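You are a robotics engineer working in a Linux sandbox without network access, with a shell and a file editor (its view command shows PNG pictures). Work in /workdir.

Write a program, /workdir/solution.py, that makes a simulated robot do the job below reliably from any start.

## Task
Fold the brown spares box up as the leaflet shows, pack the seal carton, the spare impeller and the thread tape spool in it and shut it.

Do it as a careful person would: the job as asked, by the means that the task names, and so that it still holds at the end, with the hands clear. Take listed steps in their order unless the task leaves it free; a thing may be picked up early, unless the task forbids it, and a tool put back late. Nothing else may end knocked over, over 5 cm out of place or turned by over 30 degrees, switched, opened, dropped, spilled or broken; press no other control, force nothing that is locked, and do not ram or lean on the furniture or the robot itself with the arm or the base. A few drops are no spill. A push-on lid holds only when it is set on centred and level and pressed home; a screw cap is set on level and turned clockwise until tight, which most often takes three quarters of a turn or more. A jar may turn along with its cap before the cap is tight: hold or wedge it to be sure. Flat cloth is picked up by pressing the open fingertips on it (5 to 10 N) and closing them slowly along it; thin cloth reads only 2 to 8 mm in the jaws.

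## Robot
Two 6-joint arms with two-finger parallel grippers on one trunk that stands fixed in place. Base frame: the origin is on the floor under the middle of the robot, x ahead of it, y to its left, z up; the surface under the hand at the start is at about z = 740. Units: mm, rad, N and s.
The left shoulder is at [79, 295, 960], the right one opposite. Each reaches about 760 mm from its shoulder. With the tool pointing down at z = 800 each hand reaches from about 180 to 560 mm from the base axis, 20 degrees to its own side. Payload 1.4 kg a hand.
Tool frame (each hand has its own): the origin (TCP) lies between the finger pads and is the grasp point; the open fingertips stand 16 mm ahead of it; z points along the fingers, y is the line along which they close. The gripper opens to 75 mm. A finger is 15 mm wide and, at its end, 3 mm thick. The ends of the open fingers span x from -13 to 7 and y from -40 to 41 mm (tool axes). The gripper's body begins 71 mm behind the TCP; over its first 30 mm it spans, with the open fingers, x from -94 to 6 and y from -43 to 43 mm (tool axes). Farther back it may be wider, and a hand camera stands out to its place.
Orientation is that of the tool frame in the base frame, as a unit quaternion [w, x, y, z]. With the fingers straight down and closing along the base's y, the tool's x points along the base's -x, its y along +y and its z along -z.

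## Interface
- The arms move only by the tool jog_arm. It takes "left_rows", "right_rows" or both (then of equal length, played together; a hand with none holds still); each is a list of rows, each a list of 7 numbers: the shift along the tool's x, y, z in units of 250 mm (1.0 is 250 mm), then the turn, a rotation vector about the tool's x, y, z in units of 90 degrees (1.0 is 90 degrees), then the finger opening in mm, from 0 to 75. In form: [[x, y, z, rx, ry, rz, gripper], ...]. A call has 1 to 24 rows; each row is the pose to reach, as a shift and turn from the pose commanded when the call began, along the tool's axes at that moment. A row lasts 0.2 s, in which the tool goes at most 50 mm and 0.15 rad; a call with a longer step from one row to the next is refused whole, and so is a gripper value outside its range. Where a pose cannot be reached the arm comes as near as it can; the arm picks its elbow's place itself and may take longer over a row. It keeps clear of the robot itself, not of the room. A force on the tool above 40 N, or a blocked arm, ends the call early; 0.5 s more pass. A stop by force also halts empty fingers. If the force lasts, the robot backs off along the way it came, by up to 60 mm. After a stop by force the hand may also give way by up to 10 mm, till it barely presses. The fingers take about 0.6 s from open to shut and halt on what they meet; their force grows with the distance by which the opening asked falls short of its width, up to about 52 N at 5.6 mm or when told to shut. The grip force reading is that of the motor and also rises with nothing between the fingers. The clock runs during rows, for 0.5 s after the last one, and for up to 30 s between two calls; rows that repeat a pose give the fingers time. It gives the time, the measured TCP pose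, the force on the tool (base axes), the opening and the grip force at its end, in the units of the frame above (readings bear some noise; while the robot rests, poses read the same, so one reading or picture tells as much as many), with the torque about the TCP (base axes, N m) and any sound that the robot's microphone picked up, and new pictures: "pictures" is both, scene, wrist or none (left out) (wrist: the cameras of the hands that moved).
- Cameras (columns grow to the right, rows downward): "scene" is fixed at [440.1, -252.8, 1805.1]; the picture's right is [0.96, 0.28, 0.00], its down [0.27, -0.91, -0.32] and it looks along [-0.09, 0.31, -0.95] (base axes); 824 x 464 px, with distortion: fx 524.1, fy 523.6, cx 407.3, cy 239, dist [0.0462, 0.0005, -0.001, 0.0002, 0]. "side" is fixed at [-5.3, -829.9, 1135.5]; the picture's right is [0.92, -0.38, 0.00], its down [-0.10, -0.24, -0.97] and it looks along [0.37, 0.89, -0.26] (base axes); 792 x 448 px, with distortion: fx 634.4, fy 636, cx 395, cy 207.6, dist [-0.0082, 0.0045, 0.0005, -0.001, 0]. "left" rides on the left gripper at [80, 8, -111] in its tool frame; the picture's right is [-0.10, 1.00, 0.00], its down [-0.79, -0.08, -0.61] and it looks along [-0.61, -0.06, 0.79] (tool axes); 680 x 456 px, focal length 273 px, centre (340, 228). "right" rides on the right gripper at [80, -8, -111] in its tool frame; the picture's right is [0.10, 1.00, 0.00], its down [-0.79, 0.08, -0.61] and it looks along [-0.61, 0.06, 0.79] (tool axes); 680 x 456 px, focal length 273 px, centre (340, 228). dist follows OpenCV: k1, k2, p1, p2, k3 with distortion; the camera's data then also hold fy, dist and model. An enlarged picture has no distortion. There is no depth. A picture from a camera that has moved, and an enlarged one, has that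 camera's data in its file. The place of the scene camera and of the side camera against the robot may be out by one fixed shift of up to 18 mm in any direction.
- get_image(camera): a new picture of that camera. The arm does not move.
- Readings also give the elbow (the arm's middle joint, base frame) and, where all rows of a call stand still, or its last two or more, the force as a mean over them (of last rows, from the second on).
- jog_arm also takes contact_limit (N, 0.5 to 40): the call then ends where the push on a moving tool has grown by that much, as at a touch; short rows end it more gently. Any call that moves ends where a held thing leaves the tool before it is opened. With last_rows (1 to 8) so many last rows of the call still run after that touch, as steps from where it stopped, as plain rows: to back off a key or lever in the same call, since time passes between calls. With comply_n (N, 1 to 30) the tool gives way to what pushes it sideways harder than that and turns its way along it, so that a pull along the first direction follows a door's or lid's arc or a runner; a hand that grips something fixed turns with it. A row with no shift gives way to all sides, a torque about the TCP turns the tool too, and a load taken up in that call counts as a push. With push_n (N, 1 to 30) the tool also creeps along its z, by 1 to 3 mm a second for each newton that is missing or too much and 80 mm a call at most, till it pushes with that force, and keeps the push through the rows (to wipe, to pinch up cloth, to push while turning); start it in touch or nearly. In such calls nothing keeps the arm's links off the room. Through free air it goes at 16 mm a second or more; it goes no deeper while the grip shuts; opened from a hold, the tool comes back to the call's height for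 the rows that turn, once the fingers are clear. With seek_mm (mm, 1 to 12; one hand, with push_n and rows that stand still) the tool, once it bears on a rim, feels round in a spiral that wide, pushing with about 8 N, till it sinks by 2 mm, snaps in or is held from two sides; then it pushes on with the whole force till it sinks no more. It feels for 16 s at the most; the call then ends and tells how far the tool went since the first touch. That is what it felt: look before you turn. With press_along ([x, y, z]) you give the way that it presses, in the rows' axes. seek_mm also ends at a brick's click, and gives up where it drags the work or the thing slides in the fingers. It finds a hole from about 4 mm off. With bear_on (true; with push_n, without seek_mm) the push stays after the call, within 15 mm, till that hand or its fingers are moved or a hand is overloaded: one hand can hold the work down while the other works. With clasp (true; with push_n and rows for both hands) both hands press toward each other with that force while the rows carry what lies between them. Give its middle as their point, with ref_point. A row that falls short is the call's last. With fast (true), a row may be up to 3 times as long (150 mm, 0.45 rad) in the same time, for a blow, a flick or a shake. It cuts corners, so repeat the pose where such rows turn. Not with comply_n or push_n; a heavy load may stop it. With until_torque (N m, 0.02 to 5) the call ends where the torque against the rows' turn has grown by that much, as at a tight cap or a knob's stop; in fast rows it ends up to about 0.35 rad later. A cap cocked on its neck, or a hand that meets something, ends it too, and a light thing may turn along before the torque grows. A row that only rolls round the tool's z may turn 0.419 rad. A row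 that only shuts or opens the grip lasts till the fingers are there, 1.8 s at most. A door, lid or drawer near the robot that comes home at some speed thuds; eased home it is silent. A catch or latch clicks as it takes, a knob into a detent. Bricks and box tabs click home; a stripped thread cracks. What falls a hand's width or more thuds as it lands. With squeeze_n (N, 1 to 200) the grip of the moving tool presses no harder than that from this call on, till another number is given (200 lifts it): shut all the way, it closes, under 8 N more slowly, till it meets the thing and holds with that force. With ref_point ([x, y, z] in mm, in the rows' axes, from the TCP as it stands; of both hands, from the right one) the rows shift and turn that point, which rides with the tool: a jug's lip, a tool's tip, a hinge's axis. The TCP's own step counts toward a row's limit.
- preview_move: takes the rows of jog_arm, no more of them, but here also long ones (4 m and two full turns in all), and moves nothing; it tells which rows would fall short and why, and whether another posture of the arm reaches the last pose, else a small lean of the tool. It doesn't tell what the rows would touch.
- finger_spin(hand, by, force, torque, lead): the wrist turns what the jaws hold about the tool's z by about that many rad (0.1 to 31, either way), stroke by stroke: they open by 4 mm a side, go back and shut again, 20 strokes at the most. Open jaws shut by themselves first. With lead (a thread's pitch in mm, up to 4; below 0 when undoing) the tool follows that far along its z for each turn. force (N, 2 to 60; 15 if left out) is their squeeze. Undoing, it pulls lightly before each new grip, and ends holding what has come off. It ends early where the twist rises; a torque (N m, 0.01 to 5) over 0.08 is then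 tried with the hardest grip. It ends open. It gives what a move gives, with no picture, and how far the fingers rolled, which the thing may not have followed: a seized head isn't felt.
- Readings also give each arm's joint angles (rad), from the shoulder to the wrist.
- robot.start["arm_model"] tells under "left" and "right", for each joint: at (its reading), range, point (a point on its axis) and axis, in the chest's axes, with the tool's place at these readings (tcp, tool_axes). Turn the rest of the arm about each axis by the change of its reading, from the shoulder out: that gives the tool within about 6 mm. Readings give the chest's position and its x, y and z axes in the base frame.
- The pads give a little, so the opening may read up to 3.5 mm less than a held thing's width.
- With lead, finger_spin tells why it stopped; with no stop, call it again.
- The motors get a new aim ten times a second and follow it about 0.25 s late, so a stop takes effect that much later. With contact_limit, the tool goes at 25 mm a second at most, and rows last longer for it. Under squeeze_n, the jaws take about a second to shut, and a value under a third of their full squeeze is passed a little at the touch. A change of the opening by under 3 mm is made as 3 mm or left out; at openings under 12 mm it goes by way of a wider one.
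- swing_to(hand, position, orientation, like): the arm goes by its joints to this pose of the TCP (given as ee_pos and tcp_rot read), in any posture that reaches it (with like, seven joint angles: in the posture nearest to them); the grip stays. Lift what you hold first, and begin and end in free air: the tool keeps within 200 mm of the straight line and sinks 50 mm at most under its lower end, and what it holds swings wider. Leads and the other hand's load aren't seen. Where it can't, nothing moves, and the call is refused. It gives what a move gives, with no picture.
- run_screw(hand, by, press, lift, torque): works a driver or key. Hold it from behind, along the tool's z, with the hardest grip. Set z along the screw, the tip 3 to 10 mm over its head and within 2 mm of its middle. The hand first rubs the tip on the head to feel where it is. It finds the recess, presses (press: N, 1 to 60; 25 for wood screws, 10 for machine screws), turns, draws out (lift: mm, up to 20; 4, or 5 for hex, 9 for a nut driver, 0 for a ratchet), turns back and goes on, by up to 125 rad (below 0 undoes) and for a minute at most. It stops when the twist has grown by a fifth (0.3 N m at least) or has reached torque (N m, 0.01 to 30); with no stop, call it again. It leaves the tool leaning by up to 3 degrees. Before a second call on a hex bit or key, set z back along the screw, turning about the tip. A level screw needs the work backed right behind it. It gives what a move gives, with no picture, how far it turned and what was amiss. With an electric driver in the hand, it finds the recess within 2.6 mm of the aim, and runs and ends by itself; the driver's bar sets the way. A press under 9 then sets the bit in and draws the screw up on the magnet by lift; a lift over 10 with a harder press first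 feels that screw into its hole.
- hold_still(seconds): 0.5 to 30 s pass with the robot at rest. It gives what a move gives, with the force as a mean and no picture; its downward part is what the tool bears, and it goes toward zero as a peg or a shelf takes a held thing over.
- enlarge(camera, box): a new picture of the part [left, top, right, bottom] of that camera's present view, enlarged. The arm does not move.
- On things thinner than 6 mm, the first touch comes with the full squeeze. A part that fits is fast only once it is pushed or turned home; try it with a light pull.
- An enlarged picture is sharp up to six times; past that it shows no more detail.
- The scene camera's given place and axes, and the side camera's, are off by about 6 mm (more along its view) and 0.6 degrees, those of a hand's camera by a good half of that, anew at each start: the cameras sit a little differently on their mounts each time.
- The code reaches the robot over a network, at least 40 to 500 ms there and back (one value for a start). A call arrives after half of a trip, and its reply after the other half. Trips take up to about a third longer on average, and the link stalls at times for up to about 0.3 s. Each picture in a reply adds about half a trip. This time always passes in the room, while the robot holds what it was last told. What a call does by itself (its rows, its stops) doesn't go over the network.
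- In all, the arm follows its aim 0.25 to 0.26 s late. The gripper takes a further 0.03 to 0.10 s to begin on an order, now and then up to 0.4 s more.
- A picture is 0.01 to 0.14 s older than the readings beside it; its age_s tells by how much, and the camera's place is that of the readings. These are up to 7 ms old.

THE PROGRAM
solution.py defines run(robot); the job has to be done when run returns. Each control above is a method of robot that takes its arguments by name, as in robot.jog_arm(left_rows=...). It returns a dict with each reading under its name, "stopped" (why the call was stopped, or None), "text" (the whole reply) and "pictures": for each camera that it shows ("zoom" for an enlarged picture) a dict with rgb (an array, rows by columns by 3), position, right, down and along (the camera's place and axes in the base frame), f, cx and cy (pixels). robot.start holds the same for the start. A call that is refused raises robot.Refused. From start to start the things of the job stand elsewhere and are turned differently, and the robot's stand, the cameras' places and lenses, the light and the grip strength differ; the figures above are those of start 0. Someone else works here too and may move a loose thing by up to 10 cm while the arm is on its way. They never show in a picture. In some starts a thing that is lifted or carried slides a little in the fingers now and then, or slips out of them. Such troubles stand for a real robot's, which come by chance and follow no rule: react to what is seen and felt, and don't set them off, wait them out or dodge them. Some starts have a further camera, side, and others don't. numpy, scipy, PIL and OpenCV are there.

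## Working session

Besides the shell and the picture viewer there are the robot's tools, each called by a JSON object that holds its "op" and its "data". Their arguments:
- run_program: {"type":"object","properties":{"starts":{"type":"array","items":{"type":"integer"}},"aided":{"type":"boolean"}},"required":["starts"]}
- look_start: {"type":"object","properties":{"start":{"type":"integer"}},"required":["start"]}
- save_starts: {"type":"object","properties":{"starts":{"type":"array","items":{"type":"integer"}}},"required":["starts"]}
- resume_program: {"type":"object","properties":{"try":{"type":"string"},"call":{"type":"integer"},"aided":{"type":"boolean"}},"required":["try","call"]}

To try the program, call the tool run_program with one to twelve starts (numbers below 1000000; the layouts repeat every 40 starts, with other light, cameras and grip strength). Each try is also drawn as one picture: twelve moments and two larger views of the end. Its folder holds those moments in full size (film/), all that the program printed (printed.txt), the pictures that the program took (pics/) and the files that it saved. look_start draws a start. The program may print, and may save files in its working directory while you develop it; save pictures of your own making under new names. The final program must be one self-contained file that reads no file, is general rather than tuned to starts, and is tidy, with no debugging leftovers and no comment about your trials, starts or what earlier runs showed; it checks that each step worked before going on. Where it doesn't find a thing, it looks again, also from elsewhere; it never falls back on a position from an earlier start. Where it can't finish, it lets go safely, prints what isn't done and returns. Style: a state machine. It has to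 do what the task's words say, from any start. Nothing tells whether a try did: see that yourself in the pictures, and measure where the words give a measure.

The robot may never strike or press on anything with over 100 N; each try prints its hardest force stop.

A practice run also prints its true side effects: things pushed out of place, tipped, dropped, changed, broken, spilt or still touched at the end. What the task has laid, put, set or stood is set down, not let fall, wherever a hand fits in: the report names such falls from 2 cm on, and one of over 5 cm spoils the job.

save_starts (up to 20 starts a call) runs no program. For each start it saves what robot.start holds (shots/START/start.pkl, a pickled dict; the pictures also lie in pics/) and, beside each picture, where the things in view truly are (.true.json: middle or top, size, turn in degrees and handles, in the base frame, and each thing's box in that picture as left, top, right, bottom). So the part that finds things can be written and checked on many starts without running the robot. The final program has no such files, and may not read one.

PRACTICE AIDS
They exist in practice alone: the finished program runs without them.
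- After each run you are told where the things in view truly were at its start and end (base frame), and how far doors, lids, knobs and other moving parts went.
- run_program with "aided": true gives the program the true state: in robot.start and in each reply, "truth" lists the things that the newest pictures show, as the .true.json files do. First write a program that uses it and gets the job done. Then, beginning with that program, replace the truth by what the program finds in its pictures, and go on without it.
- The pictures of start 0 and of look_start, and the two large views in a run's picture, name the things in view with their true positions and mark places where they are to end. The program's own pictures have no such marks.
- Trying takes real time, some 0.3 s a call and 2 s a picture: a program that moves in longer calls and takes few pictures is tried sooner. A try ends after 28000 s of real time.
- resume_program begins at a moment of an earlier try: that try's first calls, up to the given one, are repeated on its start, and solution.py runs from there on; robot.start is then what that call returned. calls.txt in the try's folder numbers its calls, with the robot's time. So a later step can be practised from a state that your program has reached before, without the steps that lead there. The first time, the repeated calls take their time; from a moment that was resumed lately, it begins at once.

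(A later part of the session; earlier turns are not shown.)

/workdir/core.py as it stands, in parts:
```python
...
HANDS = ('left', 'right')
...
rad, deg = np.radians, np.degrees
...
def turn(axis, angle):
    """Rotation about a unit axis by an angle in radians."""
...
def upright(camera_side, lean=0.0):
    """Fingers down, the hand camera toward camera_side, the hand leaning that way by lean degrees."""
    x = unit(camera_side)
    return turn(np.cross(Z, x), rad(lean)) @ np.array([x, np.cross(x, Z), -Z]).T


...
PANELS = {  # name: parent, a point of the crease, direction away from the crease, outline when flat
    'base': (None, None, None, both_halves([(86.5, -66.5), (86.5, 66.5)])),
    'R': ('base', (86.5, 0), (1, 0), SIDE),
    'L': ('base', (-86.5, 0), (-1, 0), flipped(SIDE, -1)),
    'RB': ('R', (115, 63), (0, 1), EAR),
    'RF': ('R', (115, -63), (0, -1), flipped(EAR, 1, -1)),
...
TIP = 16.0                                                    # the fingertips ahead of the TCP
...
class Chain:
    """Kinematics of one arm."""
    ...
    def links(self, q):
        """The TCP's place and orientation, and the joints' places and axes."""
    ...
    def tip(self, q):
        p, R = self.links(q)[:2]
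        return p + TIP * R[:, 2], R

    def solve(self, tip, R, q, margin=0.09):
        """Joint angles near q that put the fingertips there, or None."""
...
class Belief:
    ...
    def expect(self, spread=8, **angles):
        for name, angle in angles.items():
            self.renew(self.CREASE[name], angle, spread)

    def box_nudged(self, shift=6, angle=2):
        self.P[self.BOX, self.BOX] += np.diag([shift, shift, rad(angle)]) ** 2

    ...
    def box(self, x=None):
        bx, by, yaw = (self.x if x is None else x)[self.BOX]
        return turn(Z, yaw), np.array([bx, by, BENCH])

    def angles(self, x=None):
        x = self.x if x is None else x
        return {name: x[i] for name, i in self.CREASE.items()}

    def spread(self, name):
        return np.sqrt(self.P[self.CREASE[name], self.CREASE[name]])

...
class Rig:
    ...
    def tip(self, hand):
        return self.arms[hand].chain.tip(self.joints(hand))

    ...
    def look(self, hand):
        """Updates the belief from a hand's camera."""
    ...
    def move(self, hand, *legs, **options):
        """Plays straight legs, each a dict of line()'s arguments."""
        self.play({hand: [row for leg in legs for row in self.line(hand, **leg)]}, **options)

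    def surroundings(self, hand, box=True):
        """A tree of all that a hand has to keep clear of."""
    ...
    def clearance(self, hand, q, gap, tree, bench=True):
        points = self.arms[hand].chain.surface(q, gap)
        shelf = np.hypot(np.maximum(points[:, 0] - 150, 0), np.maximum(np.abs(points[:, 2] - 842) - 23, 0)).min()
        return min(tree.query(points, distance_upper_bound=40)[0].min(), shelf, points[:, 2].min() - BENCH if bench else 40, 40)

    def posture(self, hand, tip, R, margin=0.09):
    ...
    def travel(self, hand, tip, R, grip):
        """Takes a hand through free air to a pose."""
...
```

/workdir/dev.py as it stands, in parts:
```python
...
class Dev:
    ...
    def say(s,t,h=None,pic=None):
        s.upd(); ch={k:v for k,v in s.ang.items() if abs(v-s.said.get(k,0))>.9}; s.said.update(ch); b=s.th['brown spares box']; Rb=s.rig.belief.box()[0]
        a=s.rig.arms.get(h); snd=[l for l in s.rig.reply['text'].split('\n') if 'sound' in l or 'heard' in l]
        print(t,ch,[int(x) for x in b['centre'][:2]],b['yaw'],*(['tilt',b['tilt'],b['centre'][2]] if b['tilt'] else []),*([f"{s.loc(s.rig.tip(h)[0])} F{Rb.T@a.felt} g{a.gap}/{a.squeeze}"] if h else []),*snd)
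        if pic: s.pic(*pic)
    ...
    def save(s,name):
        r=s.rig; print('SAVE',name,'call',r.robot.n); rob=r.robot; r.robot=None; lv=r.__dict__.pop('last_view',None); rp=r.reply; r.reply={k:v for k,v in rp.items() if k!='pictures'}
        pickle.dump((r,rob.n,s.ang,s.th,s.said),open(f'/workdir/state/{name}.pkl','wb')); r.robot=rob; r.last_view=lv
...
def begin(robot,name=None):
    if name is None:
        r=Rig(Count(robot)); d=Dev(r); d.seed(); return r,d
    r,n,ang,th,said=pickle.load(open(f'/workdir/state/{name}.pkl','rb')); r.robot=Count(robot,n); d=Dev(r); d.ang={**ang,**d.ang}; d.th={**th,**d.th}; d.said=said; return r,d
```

```bash
cd /workdir; sed -n 328,372p core.py; cat summ.py; python summ.py | head -60; cat scan3.py
```

```text
        dark, bright = np.percentile(patch[-40:], 15), np.percentile(patch[:60], 30)
        mask = cv2.morphologyEx((patch < (dark + bright) / 2).astype('u1'), cv2.MORPH_OPEN, np.ones((7, 7)))
        count, labels, stats, _ = cv2.connectedComponentsWithStats(mask)
        if count < 2 or bright < 1.5 * dark:
            return None
        rows, columns = np.nonzero(labels == 1 + np.argmax(stats[1:, 4]))
        top = rows.min()
        if top < 6:
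            return None
        return np.array([x + (columns[rows < top + 8].mean() + .5) / 4 - 1, y + (top + .5) / 4 - 1])


class Belief:
    """A Kalman filter for the joints' offsets, the cameras' mounts, the box's place and its creases' angles."""

    OFFSET = {'left': slice(0, 6), 'right': slice(6, 12)}
    PLAY = {'left': slice(12, 18), 'right': slice(18, 24)}
    MOUNT = {'left': slice(24, 30), 'right': slice(30, 36), 'scene': slice(36, 42)}
    BOX = slice(42, 45)
    CREASE = {name: 45 + i for i, name in enumerate(NAMES[1:])}
    APEXES = np.array([[5.7, -39.55, 16.5], [5.7, 39.55, 16.5]])

    def __init__(self):
        offsets, mount = rad([1.2, 1.2, 1.2, 2.2, 2, 2.2]), [3, 3, 4.5, .007, .007, .007]
        self.x = np.zeros(59)
        self.P = np.diag(np.r_[offsets, offsets, [1e-4] * 12, mount, mount, [12, 12, 14, .011, .011, .011],
                               [300, 300, 3], [.1] * 14] ** 2)

    def renew(self, index, value, spread):
        """Forgets what was known about some entries."""
        self.x[index] = value
        self.P[index, :] = 0
        self.P[:, index] = 0
        index = np.arange(len(self.x))[index]
        self.P[index, index] = np.square(spread)

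    def expect(self, spread=8, **angles):
        for name, angle in angles.items():
            self.renew(self.CREASE[name], angle, spread)

    def box_nudged(self, shift=6, angle=2):
        self.P[self.BOX, self.BOX] += np.diag([shift, shift, rad(angle)]) ** 2

    def offsets(self, hand, x=None):
        x = self.x if x is None else x
import json,pickle,glob,sys
import numpy as np
for s in range(40):
    try: t=json.load(open(f'shots/{s}/pics/000_scene.true.json'))
    except: continue
    d={x['name']:x for x in t['things']}
    st=pickle.load(open(f'shots/{s}/start.pkl','rb'))
    b=d['brown spares box']
    print(s,'box',b['centre'],b['size'],b['yaw'],'| in',d['brown spares box inside']['size'],'|',[(n[:4],d[n]['centre'],d[n]['size'],d[n]['yaw']) for n in ['seal carton','spare impeller','thread tape spool'] if n in d], list(st['pictures']), [n for n in d if not n.startswith('brown') and n not in ['seal carton','spare impeller','thread tape spool']])
st=pickle.load(open(f'shots/0/start.pkl','rb'))
for k,v in st.items():
    if k!='pictures': print(k,v)
print({k:(v if k!='rgb' else v.shape) for k,v in st['pictures']['scene'].items()})
0 box [345.0, 239.0, 741.0] [173.0, 133.0, 3.0] 149.0 | in [146.0, 96.0] | [('seal', [472.0, -227.0, 752.0], [55.0, 40.0, 24.0], -85.0), ('spar', [375.0, -80.0, 751.0], [52.0, 52.0, 22.0], -164.0), ('thre', [511.0, -104.0, 749.0], [54.0, 54.0, 18.0], 95.0)] ['scene', 'right', 'left', 'side'] []
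1 box [460.0, 70.0, 741.0] [173.0, 133.0, 3.0] 3.0 | in [146.0, 96.0] | [('seal', [306.0, -259.0, 752.0], [55.0, 40.0, 24.0], -40.0), ('spar', [434.0, -185.0, 751.0], [52.0, 52.0, 22.0], -19.0), ('thre', [574.0, -170.0, 749.0], [54.0, 54.0, 18.0], -33.0)] ['scene', 'right', 'left', 'side'] []
2 box [474.0, 76.0, 741.0] [173.0, 133.0, 3.0] 25.0 | in [146.0, 96.0] | [('seal', [387.0, -149.0, 752.0], [55.0, 40.0, 24.0], 52.0), ('spar', [560.0, -182.0, 751.0], [52.0, 52.0, 22.0], 113.0), ('thre', [431.0, -344.0, 749.0], [54.0, 54.0, 18.0], 14.0)] ['scene', 'right', 'left', 'side'] []
3 box [381.0, 243.0, 741.0] [173.0, 133.0, 3.0] 158.0 | in [146.0, 96.0] | [('seal', [512.0, 16.0, 752.0], [55.0, 40.0, 24.0], 56.0), ('spar', [319.0, -114.0, 751.0], [52.0, 52.0, 22.0], -46.0), ('thre', [477.0, -163.0, 749.0], [54.0, 54.0, 18.0], -96.0)] ['scene', 'right', 'left', 'side'] []
4 box [525.0, 82.0, 741.0] [173.0, 133.0, 3.0] 18.0 | in [146.0, 96.0] | [('seal', [351.0, -108.0, 752.0], [55.0, 40.0, 24.0], 77.0), ('spar', [495.0, -154.0, 751.0], [52.0, 52.0, 22.0], -84.0), ('thre', [377.0, -282.0, 749.0], [54.0, 54.0, 18.0], -39.0)] ['scene', 'right', 'left', 'side'] []
5 box [397.0, -76.0, 741.0] [173.0, 133.0, 3.0] -30.0 | in [146.0, 96.0] | [('seal', [563.0, -234.0, 752.0], [55.0, 40.0, 24.0], -163.0), ('spar', [564.0, -322.0, 751.0], [52.0, 52.0, 22.0], 50.0), ('thre', [379.0, -316.0, 749.0], [54.0, 54.0, 18.0], -14.0)] ['scene', 'right', 'left', 'side'] []
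6 box [446.0, 248.0, 741.0] [173.0, 133.0, 3.0] 149.0 | in [146.0, 96.0] | [('seal', [429.0, -142.0, 752.0], [55.0, 40.0, 24.0], 148.0), ('spar', [524.0, -93.0, 751.0], [52.0, 52.0, 22.0], -35.0), ('thre', [310.0, -111.0, 749.0], [54.0, 54.0, 18.0], -91.0)] ['scene', 'right', 'left', 'side'] []
7 box [479.0, 142.0, 741.0] [173.0, 133.0, 3.0] -1.0 | in [146.0, 96.0] | [('seal', [356.0, -176.0, 752.0], [55.0, 40.0, 24.0], -174.0), ('spar', [417.0, -258.0, 751.0], [52.0, 52.0, 22.0], 35.0), ('thre', [559.0, -146.0, 749.0], [54.0, 54.0, 18.0], 149.0)] ['scene', 'right', 'left', 'side'] []
8 box [289.0, 144.0, 741.0] [173.0, 133.0, 3.0] -2.0 | in [146.0, 96.0] | [('seal', [404.0, -82.0, 752.0], [55.0, 40.0, 24.0], -87.0), ('spar', [283.0, -108.0, 751.0], [52.0, 52.0, 22.0], 29.0), ('thre', [533.0, -60.0, 749.0], [54.0, 54.0, 18.0], 134.0)] ['scene', 'right', 'left', 'side'] ['leaflet']
9 box [478.0, -11.0, 741.0] [173.0, 133.0, 3.0] -10.0 | in [146.0, 96.0] | [('seal', [544.0, -282.0, 752.0], [55.0, 40.0, 24.0], 18.0), ('spar', [428.0, -281.0, 751.0], [52.0, 52.0, 22.0], -50.0), ('thre', [641.0, -167.0, 749.0], [54.0, 54.0, 18.0], -95.0)] ['scene', 'right', 'left', 'side'] []
10 box [392.0, -16.0, 741.0] [173.0, 133.0, 3.0] 45.0 | in [146.0, 96.0] | [('seal', [253.0, -260.0, 752.0], [55.0, 40.0, 24.0], 23.0), ('spar', [469.0, -253.0, 751.0], [52.0, 52.0, 22.0], -74.0), ('thre', [620.0, -203.0, 749.0], [54.0, 54.0, 18.0], -129.0)] ['scene', 'right', 'left', 'side'] []
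11 box [313.0, 235.0, 741.0] [173.0, 133.0, 3.0] -1.0 | in [146.0, 96.0] | [('seal', [301.0, -77.0, 752.0], [55.0, 40.0, 24.0], -96.0), ('spar', [355.0, -182.0, 751.0], [52.0, 52.0, 22.0], 112.0), ('thre', [480.0, -58.0, 749.0], [54.0, 54.0, 18.0], -35.0)] ['scene', 'right', 'left', 'side'] []
12 box [494.0, 212.0, 741.0] [173.0, 133.0, 3.0] -156.0 | in [146.0, 96.0] | [('seal', [372.0, -157.0, 752.0], [55.0, 40.0, 24.0], -131.0), ('spar', [493.0, -242.0, 751.0], [52.0, 52.0, 22.0], 109.0), ('thre', [380.0, -46.0, 749.0], [54.0, 54.0, 18.0], 3.0)] ['scene', 'right', 'left', 'side'] []
13 box [406.0, 45.0, 741.0] [173.0, 133.0, 3.0] 13.0 | in [146.0, 96.0] | [('seal', [405.0, -351.0, 752.0], [55.0, 40.0, 24.0], 149.0), ('spar', [544.0, -158.0, 751.0], [52.0, 52.0, 22.0], 3.0), ('thre', [392.0, -239.0, 749.0], [54.0, 54.0, 18.0], 73.0)] ['scene', 'right', 'left', 'side'] []
14 box [439.0, 138.0, 741.0] [173.0, 133.0, 3.0] -22.0 | in [146.0, 96.0] | [('seal', [588.0, -73.0, 752.0], [55.0, 40.0, 24.0], -12.0), ('spar', [418.0, -307.0, 751.0], [52.0, 52.0, 22.0], 178.0), ('thre', [494.0, -139.0, 749.0], [54.0, 54.0, 18.0], 44.0)] ['scene', 'right', 'left', 'side'] []
15 box [422.0, 42.0, 741.0] [173.0, 133.0, 3.0] 34.0 | in [146.0, 96.0] | [('seal', [326.0, -178.0, 752.0], [55.0, 40.0, 24.0], -99.0), ('spar', [545.0, -195.0, 751.0], [52.0, 52.0, 22.0], -108.0), ('thre', [392.0, -341.0, 749.0], [54.0, 54.0, 18.0], 55.0)] ['scene', 'right', 'left', 'side'] []
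16 box [467.0, 157.0, 741.0] [173.0, 133.0, 3.0] -9.0 | in [146.0, 96.0] | [('seal', [424.0, -114.0, 752.0], [55.0, 40.0, 24.0], -102.0), ('spar', [623.0, -53.0, 751.0], [52.0, 52.0, 22.0], -101.0), ('thre', [578.0, -142.0, 749.0], [54.0, 54.0, 18.0], 11.0)] ['scene', 'right', 'left', 'side'] []
17 box [501.0, 168.0, 741.0] [173.0, 133.0, 3.0] 6.0 | in [146.0, 96.0] | [('seal', [492.0, -160.0, 752.0], [55.0, 40.0, 24.0], -97.0), ('spar', [474.0, -79.0, 751.0], [52.0, 52.0, 22.0], -96.0), ('thre', [711.0, -24.0, 749.0], [54.0, 54.0, 18.0], -173.0)] ['scene', 'right', 'left', 'side'] []
18 box [420.0, 259.0, 741.0] [173.0, 133.0, 3.0] -4.0 | in [146.0, 96.0] | [('seal', [406.0, 11.0, 752.0], [55.0, 40.0, 24.0], 30.0), ('spar', [557.0, -11.0, 751.0], [52.0, 52.0, 22.0], -172.0), ('thre', [622.0, -150.0, 749.0], [54.0, 54.0, 18.0], 175.0)] ['scene', 'right', 'left', 'side'] []
19 box [459.0, 92.0, 741.0] [173.0, 133.0, 3.0] 2.0 | in [146.0, 96.0] | [('seal', [427.0, -164.0, 752.0], [55.0, 40.0, 24.0], -15.0), ('spar', [626.0, -105.0, 751.0], [52.0, 52.0, 22.0], -11.0), ('thre', [395.0, -289.0, 749.0], [54.0, 54.0, 18.0], 159.0)] ['scene', 'right', 'left', 'side'] []
20 box [404.0, 52.0, 741.0] [173.0, 133.0, 3.0] -30.0 | in [146.0, 96.0] | [('seal', [444.0, -282.0, 752.0], [55.0, 40.0, 24.0], -57.0), ('spar', [439.0, -189.0, 751.0], [52.0, 52.0, 22.0], -46.0), ('thre', [626.0, -231.0, 749.0], [54.0, 54.0, 18.0], 117.0)] ['scene', 'right', 'left', 'side'] []
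21 box [356.0, 90.0, 741.0] [173.0, 133.0, 3.0] -17.0 | in [146.0, 96.0] | [('seal', [531.0, -127.0, 752.0], [55.0, 40.0, 24.0], 56.0), ('spar', [320.0, -154.0, 751.0], [52.0, 52.0, 22.0], -41.0), ('thre', [411.0, -160.0, 749.0], [54.0, 54.0, 18.0], -79.0)] ['scene', 'right', 'left', 'side'] []
22 box [375.0, 21.0, 741.0] [173.0, 133.0, 3.0] 53.0 | in [146.0, 96.0] | [('seal', [209.0, -237.0, 752.0], [55.0, 40.0, 24.0], 107.0), ('spar', [352.0, -373.0, 751.0], [52.0, 52.0, 22.0], -49.0), ('thre', [541.0, -218.0, 749.0], [54.0, 54.0, 18.0], 7.0)] ['scene', 'right', 'left', 'side'] []
23 box [446.0, 151.0, 741.0] [173.0, 133.0, 3.0] -26.0 | in [146.0, 96.0] | [('seal', [529.0, -100.0, 752.0], [55.0, 40.0, 24.0], -119.0), ('spar', [600.0, 0.0, 751.0], [52.0, 52.0, 22.0], -1.0), ('thre', [344.0, -114.0, 749.0], [54.0, 54.0, 18.0], 172.0)] ['scene', 'right', 'left', 'side'] []
24 box [374.0, 235.0, 741.0] [173.0, 133.0, 3.0] -156.0 | in [146.0, 96.0] | [('seal', [261.0, 5.0, 752.0], [55.0, 40.0, 24.0], 48.0), ('spar', [258.0, -147.0, 751.0], [52.0, 52.0, 22.0], -9.0), ('thre', [493.0, -109.0, 749.0], [54.0, 54.0, 18.0], 67.0)] ['scene', 'right', 'left', 'side'] []
25 box [368.0, 178.0, 741.0] [173.0, 133.0, 3.0] -23.0 | in [146.0, 96.0] | [('seal', [419.0, -62.0, 752.0], [55.0, 40.0, 24.0], -112.0), ('spar', [338.0, -80.0, 751.0], [52.0, 52.0, 22.0], 173.0), ('thre', [380.0, -208.0, 749.0], [54.0, 54.0, 18.0], -115.0)] ['scene', 'right', 'left', 'side'] []
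26 box [429.0, 34.0, 741.0] [173.0, 133.0, 3.0] 32.0 | in [146.0, 96.0] | [('seal', [426.0, -248.0, 752.0], [55.0, 40.0, 24.0], -145.0), ('spar', [584.0, -271.0, 751.0], [52.0, 52.0, 22.0], -156.0), ('thre', [306.0, -141.0, 749.0], [54.0, 54.0, 18.0], 119.0)] ['scene', 'right', 'left', 'side'] []
27 box [356.0, 301.0, 741.0] [173.0, 133.0, 3.0] -19.0 | in [146.0, 96.0] | [('seal', [328.0, -12.0, 752.0], [55.0, 40.0, 24.0], 31.0), ('spar', [425.0, -43.0, 751.0], [52.0, 52.0, 22.0], -162.0), ('thre', [535.0, 109.0, 749.0], [54.0, 54.0, 18.0], 55.0)] ['scene', 'right', 'left', 'side'] []
28 box [459.0, 97.0, 741.0] [173.0, 133.0, 3.0] -169.0 | in [146.0, 96.0] | [('seal', [373.0, -238.0, 752.0], [55.0, 40.0, 24.0], -49.0), ('spar', [699.0, -93.0, 751.0], [52.0, 52.0, 22.0], 86.0), ('thre', [667.0, -221.0, 749.0], [54.0, 54.0, 18.0], -90.0)] ['scene', 'right', 'left', 'side'] []
29 box [522.0, 209.0, 741.0] [173.0, 133.0, 3.0] -172.0 | in [146.0, 96.0] | [('seal', [505.0, -199.0, 752.0], [55.0, 40.0, 24.0], -45.0), ('spar', [391.0, -98.0, 751.0], [52.0, 52.0, 22.0], -19.0), ('thre', [367.0, 20.0, 749.0], [54.0, 54.0, 18.0], -147.0)] ['scene', 'right', 'left', 'side'] []
30 box [515.0, 198.0, 741.0] [173.0, 133.0, 3.0] -156.0 | in [146.0, 96.0] | [('seal', [398.0, -28.0, 752.0], [55.0, 40.0, 24.0], 117.0), ('spar', [440.0, -151.0, 751.0], [52.0, 52.0, 22.0], -142.0), ('thre', [747.0, -68.0, 749.0], [54.0, 54.0, 18.0], 166.0)] ['scene', 'right', 'left', 'side'] []
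31 box [516.0, 100.0, 741.0] [173.0, 133.0, 3.0] 34.0 | in [146.0, 96.0] | [('seal', [406.0, -158.0, 752.0], [55.0, 40.0, 24.0], -45.0), ('spar', [485.0, -219.0, 751.0], [52.0, 52.0, 22.0], -169.0), ('thre', [742.0, -187.0, 749.0], [54.0, 54.0, 18.0], 93.0)] ['scene', 'right', 'left', 'side'] []
32 box [368.0, 140.0, 741.0] [173.0, 133.0, 3.0] -153.0 | in [146.0, 96.0] | [('seal', [254.0, -113.0, 752.0], [55.0, 40.0, 24.0], 16.0), ('spar', [467.0, -233.0, 751.0], [52.0, 52.0, 22.0], -27.0), ('thre', [358.0, -181.0, 749.0], [54.0, 54.0, 18.0], 152.0)] ['scene', 'right', 'left', 'side'] []
33 box [479.0, 44.0, 741.0] [173.0, 133.0, 3.0] 12.0 | in [146.0, 96.0] | [('seal', [344.0, -324.0, 752.0], [55.0, 40.0, 24.0], -89.0), ('spar', [305.0, -170.0, 751.0], [52.0, 52.0, 22.0], -68.0), ('thre', [520.0, -201.0, 749.0], [54.0, 54.0, 18.0], 76.0)] ['scene', 'right', 'left', 'side'] []
34 box [499.0, 176.0, 741.0] [173.0, 133.0, 3.0] -167.0 | in [146.0, 96.0] | [('seal', [339.0, -192.0, 752.0], [55.0, 40.0, 24.0], -75.0), ('spar', [602.0, -216.0, 751.0], [52.0, 52.0, 22.0], -63.0), ('thre', [447.0, -262.0, 749.0], [54.0, 54.0, 18.0], -169.0)] ['scene', 'right', 'left', 'side'] []
35 box [484.0, 274.0, 741.0] [173.0, 133.0, 3.0] 49.0 | in [146.0, 96.0] | [('seal', [416.0, -35.0, 752.0], [55.0, 40.0, 24.0], -28.0), ('spar', [607.0, -60.0, 751.0], [52.0, 52.0, 22.0], -7.0), ('thre', [617.0, 40.0, 749.0], [54.0, 54.0, 18.0], 120.0)] ['scene', 'right', 'left', 'side'] []
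36 box [487.0, 154.0, 741.0] [173.0, 133.0, 3.0] 36.0 | in [146.0, 96.0] | [('seal', [619.0, -72.0, 752.0], [55.0, 40.0, 24.0], 78.0), ('spar', [430.0, -107.0, 751.0], [52.0, 52.0, 22.0], -66.0), ('thre', [615.0, -207.0, 749.0], [54.0, 54.0, 18.0], 60.0)] ['scene', 'right', 'left', 'side'] []
37 box [450.0, 50.0, 741.0] [173.0, 133.0, 3.0] 27.0 | in [146.0, 96.0] | [('seal', [604.0, -244.0, 752.0], [55.0, 40.0, 24.0], 80.0), ('spar', [487.0, -196.0, 751.0], [52.0, 52.0, 22.0], -57.0), ('thre', [328.0, -241.0, 749.0], [54.0, 54.0, 18.0], -134.0)] ['scene', 'right', 'left', 'side'] []
38 box [458.0, 189.0, 741.0] [173.0, 133.0, 3.0] 173.0 | in [146.0, 96.0] | [('seal', [455.0, -198.0, 752.0], [55.0, 40.0, 24.0], -165.0), ('spar', [343.0, -190.0, 751.0], [52.0, 52.0, 22.0], -73.0), ('thre', [672.0, -174.0, 749.0], [54.0, 54.0, 18.0], 162.0)] ['scene', 'right', 'left', 'side'] []
39 box [456.0, 173.0, 741.0] [173.0, 133.0, 3.0] 8.0 | in [146.0, 96.0] | [('seal', [354.0, -123.0, 752.0], [55.0, 40.0, 24.0], 108.0), ('spar', [515.0, -71.0, 751.0], [52.0, 52.0, 22.0], 11.0), ('thre', [687.0, -180.0, 749.0], [54.0, 54.0, 18.0], 145.0)] ['scene', 'right', 'left', 'side'] []
stopped None
text time: 0.0
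left_ee_pos: [331.6, 216.1, 990.3]
left_tcp_rot: [0.004, 0.0, 1.0, 0.003]
left_wrist_force: [0.5, 0.0, 0.3]
left_moment: [0.03, 0.0, 0.02]
left_finger_gap: 75.0
left_gripper_force: 0.1
left_joint angles: [0.262, 0.202, 0.0, 1.559, 1.374, 1.576, 0.264]
left_elbow: [131.1, 280.9, 1218.9]
right_ee_pos: [282.4, -436.6, 1001.1]
right_tcp_rot: [0.002, 0.003, 1.0, -0.006]
right_wrist_force: [-0.3, 0.0, 0.1]
right_moment: [0.01, 0.02, 0.0]
right_finger_gap: 75.0
right_gripper_force: 0.1
right_joint angles: [-0.468, 0.098, 0.0, 1.639, 1.396, 1.581, -0.463]
right_elbow: [101.1, -321.1, 1222.9]
chest position: [0.1, -0.0, 959.8]
chest axes: [[1.0, 0.0, 0.0], [0.0, 1.0, 0.0], [0.0, 0.0, 1.0]]
from fold import *
import sys
st=pickle.load(open('shots/13/start.pkl','rb'))
class Rb: start=st
r=Rig(Rb()); r.obstacles={}
tree=cKDTree([[0,0,5000.]])
def best(name,h):
    b=(0,None); ch=r.arms[h].chain
    for side in(1,-1):
        for lean in(-25,-12,0,12,25):
            c=Crease(r,name,h,side,lean); q=None; top=0
            for k,g,t in [(c.pose(c.W-8,5,-25,16),32,0),(c.pose(20,0,-3),75,0)]+[(c.polar(28,90+a,a),0,a) for a in(20,30,35,40,45,50,55,60)]:
                q=r.posture(h,k['tip'],k['R']) if q is None else ch.solve(k['tip'],k['R'],q)
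                if q is None or r.clearance(h,q,g,tree,False)<12 or ch.surface(q,g)[len(FINGER)*4:,2].min()<750: break
                top=t
            if top>b[0]: b=(top,side,lean)
    return b
for cx in(350,400,450,500):
  for cy in(-80,0,80):
    row=[]
    for yaw in(-15,0,15,30,45):
        r.belief.x[42:45]=cx,cy,rad(yaw)
        row.append(' '.join(max((f'{best(n,h)[0]:02d}{h[0]}' for h in HANDS)) for n in('L','R','LW','RW')))
    print(cx,f'{cy:4d}',' | '.join(row),flush=True)
```

```bash
cd /workdir; cat shots/15/pics/000_scene.true.json | head -c 6000; ls shots/15/pics; ls runs | tail -5
```

```text
{"time_s": 0.0, "things": [{"name": "brown spares box", "centre": [422.0, 42.0, 741.0], "size": [173.0, 133.0, 3.0], "yaw": 34.0, "tilt": 0, "foot_top_z": [740.0, 743.0], "box": [350, 163, 415, 246]}, {"name": "seal carton", "centre": [326.0, -178.0, 752.0], "size": [55.0, 40.0, 24.0], "yaw": -99.0, "tilt": 0, "foot_top_z": [740.0, 764.0], "box": [438, 265, 469, 294]}, {"name": "brown spares box inside", "top": [421.0, 43.0, 743.0], "size": [146.0, 96.0], "yaw": 34.0}, {"name": "spare impeller", "centre": [545.0, -195.0, 751.0], "size": [52.0, 52.0, 22.0], "yaw": -108.0, "tilt": 0, "foot_top_z": [740.0, 762.0], "box": [483, 183, 505, 206]}, {"name": "thread tape spool", "centre": [392.0, -341.0, 749.0], "size": [54.0, 54.0, 18.0], "yaw": 55.0, "tilt": 0, "foot_top_z": [740.0, 758.0]}, {"name": "brown spares box left back ear", "centre": [276.0, 56.0, 741.0], "handles": [[273.0, 81.0, 741.0]], "moves": "turns", "axis": [0.83, 0.55, 0.0], "pivot": [292.0, 31.0, 741.0], "now": 0.0, "shut_open": [90.0, 0.0], "box": [331, 247, 362, 272]}, {"name": "brown spares box back wall", "centre": [370.0, 120.0, 741.0], "moves": "turns", "axis": [0.83, 0.55, 0.0], "pivot": [386.0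, 97.0, 741.0], "now": -0.0, "shut_open": [90.0, 0.0], "box": [325, 204, 356, 251]}, {"name": "brown spares box left side", "centre": [327.0, -21.0, 741.0], "moves": "turns", "axis": [-0.55, 0.83, 0.0], "pivot": [350.0, -6.0, 741.0], "now": -0.0, "shut_open": [90.0, 0.0], "box": [358, 236, 419, 269]}, {"name": "brown spares box left lid wing", "centre": [234.0, 140.0, 741.0], "handles": [[211.0, 141.0, 741.0]], "moves": "turns", "axis": [-0.55, 0.83, 0.0], "pivot": [253.0, 149.0, 741.0], "now": 0.0, "shut_open": [90.0, 0.0], "box": [279, 249, 329, 277]}, {"name": "brown spares box lid", "centre": [321.0, 194.0, 741.0], "moves": "turns", "axis": [0.83, 0.55, 0.0], "pivot": [355.0, 143.0, 741.0], "now": -0.0, "shut_open": [90.0, 0.0], "box": [267, 184, 331, 259]}, {"name": "brown spares box left front ear", "centre": [378.0, -99.0, 741.0], "handles": [[400.0, -111.0, 741.0]], "moves": "turns", "axis": [-0.83, -0.55, 0.0], "pivot": [362.0, -74.0, 741.0], "now": -0.0, "shut_open": [90.0, 0.0], "box": [414, 232, 444, 258]}, {"name": "brown spares box right back ear", "centre": [466.0, 182.0, 741.0], "handles": [[450.0, 198.0, 741.0]], "moves": "turns", "axis": [0.83, 0.55, 0.0], "pivot": [483.0, 158.0, 741.0], "now": 0.0, "shut_open": [90.0, 0.0]}, {"name": "brown spares box front wall", "centre": [474.0, -37.0, 741.0], "moves": "turns", "axis": [-0.83, -0.55, 0.0], "pivot": [459.0, -14.0, 741.0], "now": -0.0, "shut_open": [90.0, 0.0], "box": [401, 159, 439, 236]}, {"name": "brown spares box right side", "centre": [518.0, 105.0, 741.0], "moves": "turns", "axis": [0.55, -0.83, 0.0], "pivot": [494.0, 89.0, 741.0], "now": -0.0, "shut_open": [90.0, 0.0], "box": [373, 147, 399, 166]}, {"name": "brown spares box right lid wing", "centre": [405.0, 253.0, 741.0], "handles": [[413.0,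 275.0, 741.0]], "moves": "turns", "axis": [0.55, -0.83, 0.0], "pivot": [389.0, 240.0, 741.0], "now": 0.0, "shut_open": [90.0, 0.0], "box": [270, 179, 300, 189]}, {"name": "brown spares box lid flap", "centre": [275.0, 265.0, 741.0], "handles": [[266.0, 278.0, 741.0]], "moves": "turns", "axis": [0.83, 0.55, 0.0], "pivot": [287.0, 246.0, 741.0], "now": -0.0, "shut_open": [90.0, 0.0], "box": [247, 191, 276, 257]}]}000_left.json
000_left.png
000_left.true.json
000_right.json
000_right.png
000_right.true.json
000_scene.json
000_scene.png
000_scene.true.json
000_side.json
000_side.png
000_side.true.json
029_start13
030_start13
031_start13
032_start13
033_start13
```

View /workdir/start0/pics/000_scene.png

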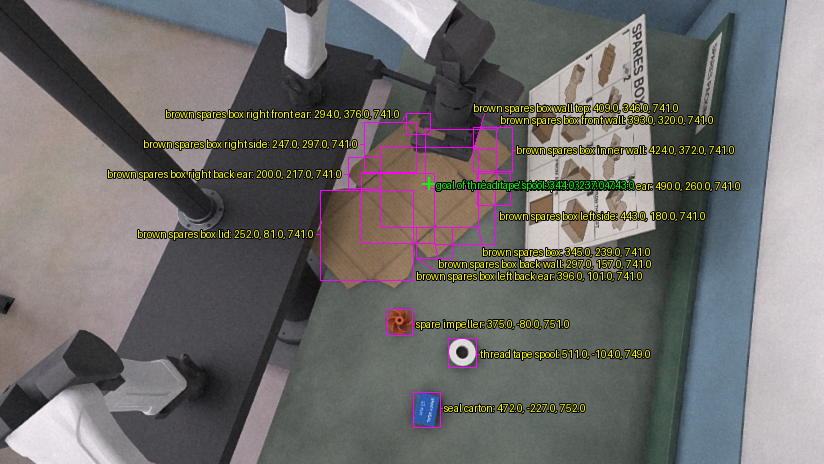

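```bash
cd /workdir
cat > fold.py <<'E'
from dev import *
WIDTH={'L':54.7,'R':54.7,'I':52.6,'flap':46.1,'LW':46,'RW':46}
class Crease:
    def __init__(s,rig,name,hand,side,lean,along=0):
        s.rig,s.name,s.hand,s.lean,s.W,s.side=rig,name,hand,lean,WIDTH[name],side
        _,p,o,_=PANELS[name]; s.out=np.array([*o,0.]); s.ax=np.cross(s.out,Z); s.P=np.array([*p,0.])+along*s.ax
        s.R0=upright(side*s.ax,lean); s.outer=np.sign(s.R0[:,1]@s.out); s.sync()
    def sync(s): s.Rb,s.tb=s.rig.belief.box()
    def R(s,a): return s.Rb@turn(s.ax,rad(a))@s.R0
    def at(s,x,w): return s.tb+s.Rb@(s.P+x*s.out+(w+6*abs(np.sin(rad(s.lean))))*Z)
    def pose(s,x,w,a,y=0,**k):
        """the point y outward of the middle between the tips lies at (x,w)"""
        R=s.R(a); return dict(tip=s.at(x,w)-y*s.outer*R[:,1],R=R,**k)
    def polar(s,r,th,a,y=0,**k): return s.pose(r*np.cos(rad(th)),1.5+r*np.sin(rad(th)),a,y,**k)
    def now(s):
        t,R=s.rig.tip(s.hand); d=s.Rb.T@(t-s.tb)-s.P; y=s.Rb.T@R[:,1]*s.outer
        return np.array([d@s.out,d[2]-6*abs(np.sin(rad(s.lean))),deg(np.arctan2(y[2],y@s.out))])
    def moment(s):
        a=s.rig.arms[s.hand]; return -(a.moment-np.cross(TIP*a.pose[1][:,2]/1000,a.felt))@s.Rb@s.ax
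    def ramp(s,th,a=0,s0=14,up=0,**k):
        """the slanted edge (or the tip) on the panel's outer face at angle th"""
        R=s.Rb@turn(s.ax,rad(a))@turn(s.out,rad(-s.side*s.lean))@upright(s.out)
        r,sl=(s.W,s0) if th<135+a else (s.W-s0,0); c,n=np.cos(rad(th)),np.sin(rad(th))
        E=s.tb+s.Rb@(s.P+(r*c+1.5*n)*s.out+(1.5+r*n-1.5*c+up)*Z)
        return dict(tip=E-R@[-5-.7*sl,0,-.715*sl],R=R,**k)
def choose(rig,name,keys,hands=HANDS,alongs=(0,),leans=(0,12,25),verbose=False):
    best=(-1,None)
    for h in hands:
        tree=rig.surroundings(h,False); ch=rig.arms[h].chain
        for side in(1,-1):
            for lean in leans:
              for al in alongs:
                c=Crease(rig,name,h,side,lean,al); sc=1e9; q=None
                for k,g in keys(c):
                    q=rig.posture(h,k['tip'],k['R']) if q is None else ch.solve(k['tip'],k['R'],q)
                    if q is None: sc=-1; break
                    sc=min(sc,100*np.minimum(q-ch.low,ch.high-q).min(),rig.clearance(h,q,g,tree,False))
                if verbose and sc>0: print(name,h,side,lean,al,round(sc))
                sc-=abs(lean)*.3
                if sc>best[0]: best=(sc,c)
    c=best[1]; print('choose',name,c and (c.hand,c.side,c.lean),round(best[0])); return c
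def keys(c): return [(c.pose(20,0,-3),75),(c.pose(-5,3,42,-27),55),(c.pose(c.W-5,0,-28,20),40),(c.polar(30,128,38),0)]
def rkeys(c): return [(c.ramp(70),0),(c.ramp(160),0)]
def pinch(c,d,top=42,N=14,D=16,a=-4):
    r=c.rig; H=c.hand; arm=r.arms[H]; W=c.W
    r.travel(H,**c.pose(W+5-37.5,30,a),grip=75); r.look(H); c.sync(); x=W+5-37.5
    r.move(H,c.pose(x,8,a),c.pose(x,-1.5,a,step=3)); n0=c.now()
    r.move(H,c.pose(x,1,a,force=-D*Z)); ms=[]
    for i in range(16):
        m=c.moment(); ms.append(round(m,2))
        if m>-.3 and i: break
        a+=.5 if m<=-.3 else -2; r.move(H,c.pose(x,1,a,rows=2))
    if m>.1: a-=.5; r.move(H,c.pose(x,1,a,rows=2))
    r.move(H,dict(grip=W+14,rows=2)); r.move(H,dict(grip=W+9,rows=2))
    r.move(H,dict(grip=W-8,rows=3),squeeze_n=N); g=arm.gap; xi=x-g/2; gs=[g]
    for t in (20,32,top):
        a0=c.now()[2]; n=int((t-a0)/4)+1
        r.move(H,*[c.pose(xi,3,a0+(t-a0)*i/n,-g/2,force=-min(D,8/np.sin(rad(max(t,1))))*Z,finger=-c.outer*g/2) for i in range(1,n+1)]); gs.append(arm.gap)
        if arm.gap<W-7: break
    r.robot.hold_still(seconds=4); d.say(f'pinched level {a} n{len(ms)} gaps {gs}')
    r.move(H,*[c.pose(xi,3,t,-g/2,force=-D*Z,finger=-c.outer*g/2) for t in np.linspace(t,22,5)[1:]])
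    arm.grip=arm.gap; r.move(H,dict(grip=75,force=0*Z,rows=3),c.pose(xi,25,15,-37),c.pose(xi+10,45,5,-37),squeeze_n=200); seen(c,d,18)
def seen(c,d,guess):
    r=c.rig; r.belief.expect(**{c.name:guess}); r.belief.box_nudged(); f=r.look(c.hand); c.sync()
    d.say(f' seen {r.belief.angles()[c.name]:.1f}+-{r.belief.spread(c.name):.1f} fit {f:.2f}')
def scoop(c,d,a=-25):
    r=c.rig; H=c.hand; arm=r.arms[H]; W=c.W; th=r.belief.angles()[c.name]; al=rad(90+a); g=32
    ex,ew=W*np.cos(rad(th)),W*np.sin(rad(th))            # the edge's lower corner
    s=min((ew-6)/np.sin(al),22); tx,tw=ex-s*np.cos(al),ew-s*np.sin(al)
    r.travel(H,**c.pose(tx+22,ew+20,a,g/2),grip=g); r.look(H); c.sync()
    r.move(H,c.pose(tx+10,tw+3,a,g/2,step=8),c.pose(tx+6,tw,a,g/2,step=4),c.pose(tx-1,tw,a,g/2,step=3))
    r.move(H,dict(grip=0,rows=5),squeeze_n=10)
    r.move(H,c.polar(W-s-1,90+a,a,step=4),dict(rows=2),squeeze_n=200); d.say(f' scooped s={s:.0f} {c.now()}',H)
    return W-s
def swing(c,d,rr,a0,a1,press=3):
    r=c.rig; H=c.hand
    r.move(H,*[c.polar(rr,90+a,a,force=-press*Z) for a in np.linspace(a0,a1,int(abs(a1-a0)/4)+2)[1:]]); d.say(f' swung {c.now()}',H)
def stand(c,d,top=38):
    r=c.rig; H=c.hand; rr=scoop(c,d); swing(c,d,rr,-25,top); r.robot.hold_still(seconds=12); a=.59*(90+top)-90; swing(c,d,rr,top,a,0)
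    r.move(H,dict(grip=24,rows=4),c.polar(c.W+15,90+a,a),dict(grip=75,rows=2)); seen(c,d,90+a)
def press(c,d,top,N=9,a=0):
    r=c.rig; H=c.hand; t0=r.belief.angles()[c.name]; out=c.Rb@c.out
    r.travel(H,**c.ramp(t0,a,up=25),grip=0); r.look(H); c.sync(); t0=r.belief.angles()[c.name]
    def F(th):
        tau=min(6*(th-t0+8),400); cs,n=np.cos(rad(th)),np.sin(rad(th)); v=min(N,tau/(45*max(-cs,1e-3)))
        return -v*Z-out*np.clip((tau+v*c.W*cs)/(c.W*n),0,.5*v)
    r.move(H,c.ramp(t0,a,up=3,step=8),c.ramp(t0,a,step=2)); th=t0
    for t in (t0+5,100,125,top):
        r.move(H,*[c.ramp(x,a,force=F(x)) for x in np.linspace(th,t,int((t-th)/4)+2)[1:]]); th=t
        d.say(f' press {t:.0f} err {c.Rb.T@(r.tip(H)[0]-c.ramp(t,a)["tip"])}',H)
    r.robot.hold_still(seconds=12); d.say(' held',H); t1=.635*top-5
    r.move(H,*[c.ramp(x,a,force=F(x)*min(1,(x-t1)/25)) for x in np.linspace(top,t1,14)[1:]],c.ramp(t1,a,up=25),dict(grip=75,rows=2)); seen(c,d,t1)
def park(r,H): r.travel(H,np.array([330,330*(1 if H=='left' else -1),950.]),upright(-X),75)
E
cat > solution.py <<'E'
import sys; sys.path.insert(0,'/workdir')
from fold import *
def run(robot):
    r,d=begin(robot); B=r.belief
    for h in HANDS: r.look(h)
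    park(r,'right'); r.look('right')
    for n in 'RL':
        c=choose(r,n,keys,hands=['left']); pinch(c,d); stand(c,d); d.save('stand'+n)
        c=choose(r,n,rkeys,hands=['left']); press(c,d,148)
    d.save('sides')
E
python dry.py 15 v
```

```text
calls 22 ["choose R ('left', -1, 25) 32", 'choose R None -1', '']Traceback (most recent call last):
  File "/workdir/dry.py", line 26, in <module>
    with contextlib.redirect_stdout(f): runpy.run_path('/workdir/solution.py')['run'](F)
                                        ~~~~~~~~~~~~~~~~~~~~~~~~~~~~~~~~~~~~~~~~~~~~~^^^
  File "/workdir/solution.py", line 9, in run
    c=choose(r,n,rkeys,hands=['left']); press(c,d,148)
                                        ~~~~~^^^^^^^^^
  File "/workdir/fold.py", line 82, in press
    r=c.rig; H=c.hand; t0=r.belief.angles()[c.name]; out=c.Rb@c.out
      ^^^^^
AttributeError: 'NoneType' object has no attribute 'rig'
```

```bash
cd /workdir; python - <<'E'
from dev import *
np.set_printoptions(precision=3)
for n in (15,3):
  st=pickle.load(open(f'shots/{n}/start.pkl','rb'))
  for h in HANDS[:1 if n==3 else 2]:
    c=Chain(st,h); print(h,c.q0,c.low,c.high)
    p,R,pts,ax=c.links(np.array([0,0,0,0,np.pi/2,0.])); print(p,R.ravel()); print(np.c_[pts,ax])
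E
```

```text
left [0.63  0.426 1.412 1.293 1.563 0.625] [-2.583 -1.536  0.035 -1.536  0.035 -2.059] [3.019 2.059 3.054 1.536 3.107 2.059]
[  64.063  300.108 1709.284] [ 1.  0.  0. -0.  1.  0. -0. -0.  1.]
[[  60.     300.1    919.       0.       0.      -1.   ]
 [  79.961  300.052  959.9      0.       1.       0.   ]
 [  80.007  300.08  1223.919    0.       1.       0.   ]
 [  20.002  300.075 1468.914    0.       1.       0.   ]
 [ -19.5    300.085 1542.904   -1.       0.       0.   ]
 [  20.034  300.125 1578.22    -0.      -0.      -1.   ]]
right [0.238 0.173 1.748 1.214 1.565 0.236] [-2.583 -1.536  0.035 -1.536  0.035 -2.059] [3.019 2.059 3.054 1.536 3.107 2.059]
[  63.939 -299.94  1709.169] [ 1. -0.  0.  0.  1.  0. -0. -0.  1.]
[[  60.    -299.9    919.       0.       0.       1.   ]
 [  79.961 -299.914  959.9     -0.       1.       0.   ]
 [  79.993 -299.884 1223.868   -0.       1.       0.   ]
 [  19.947 -299.9   1468.843   -0.       1.       0.   ]
 [ -19.563 -299.932 1542.865    1.       0.      -0.   ]
 [  19.903 -299.947 1578.146    0.       0.       1.   ]]
left [0.511 0.221 1.483 1.431 1.576 0.506] [-2.583 -1.536  0.035 -1.536  0.035 -2.059] [3.019 2.059 3.054 1.536 3.107 2.059]
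[  63.91   299.863 1709.431] [ 1. -0. -0.  0.  1. -0.  0.  0.  1.]
[[  60.     299.9    919.2      0.       0.      -1.   ]
 [  79.97   299.869  960.1     -0.       1.       0.   ]
 [  80.002  299.849 1224.105   -0.       1.      -0.   ]
 [  19.974  299.847 1469.087   -0.       1.      -0.   ]
 [ -19.549  299.827 1543.158   -1.      -0.      -0.   ]
 [  19.923  299.892 1578.391    0.       0.      -1.   ]]
```

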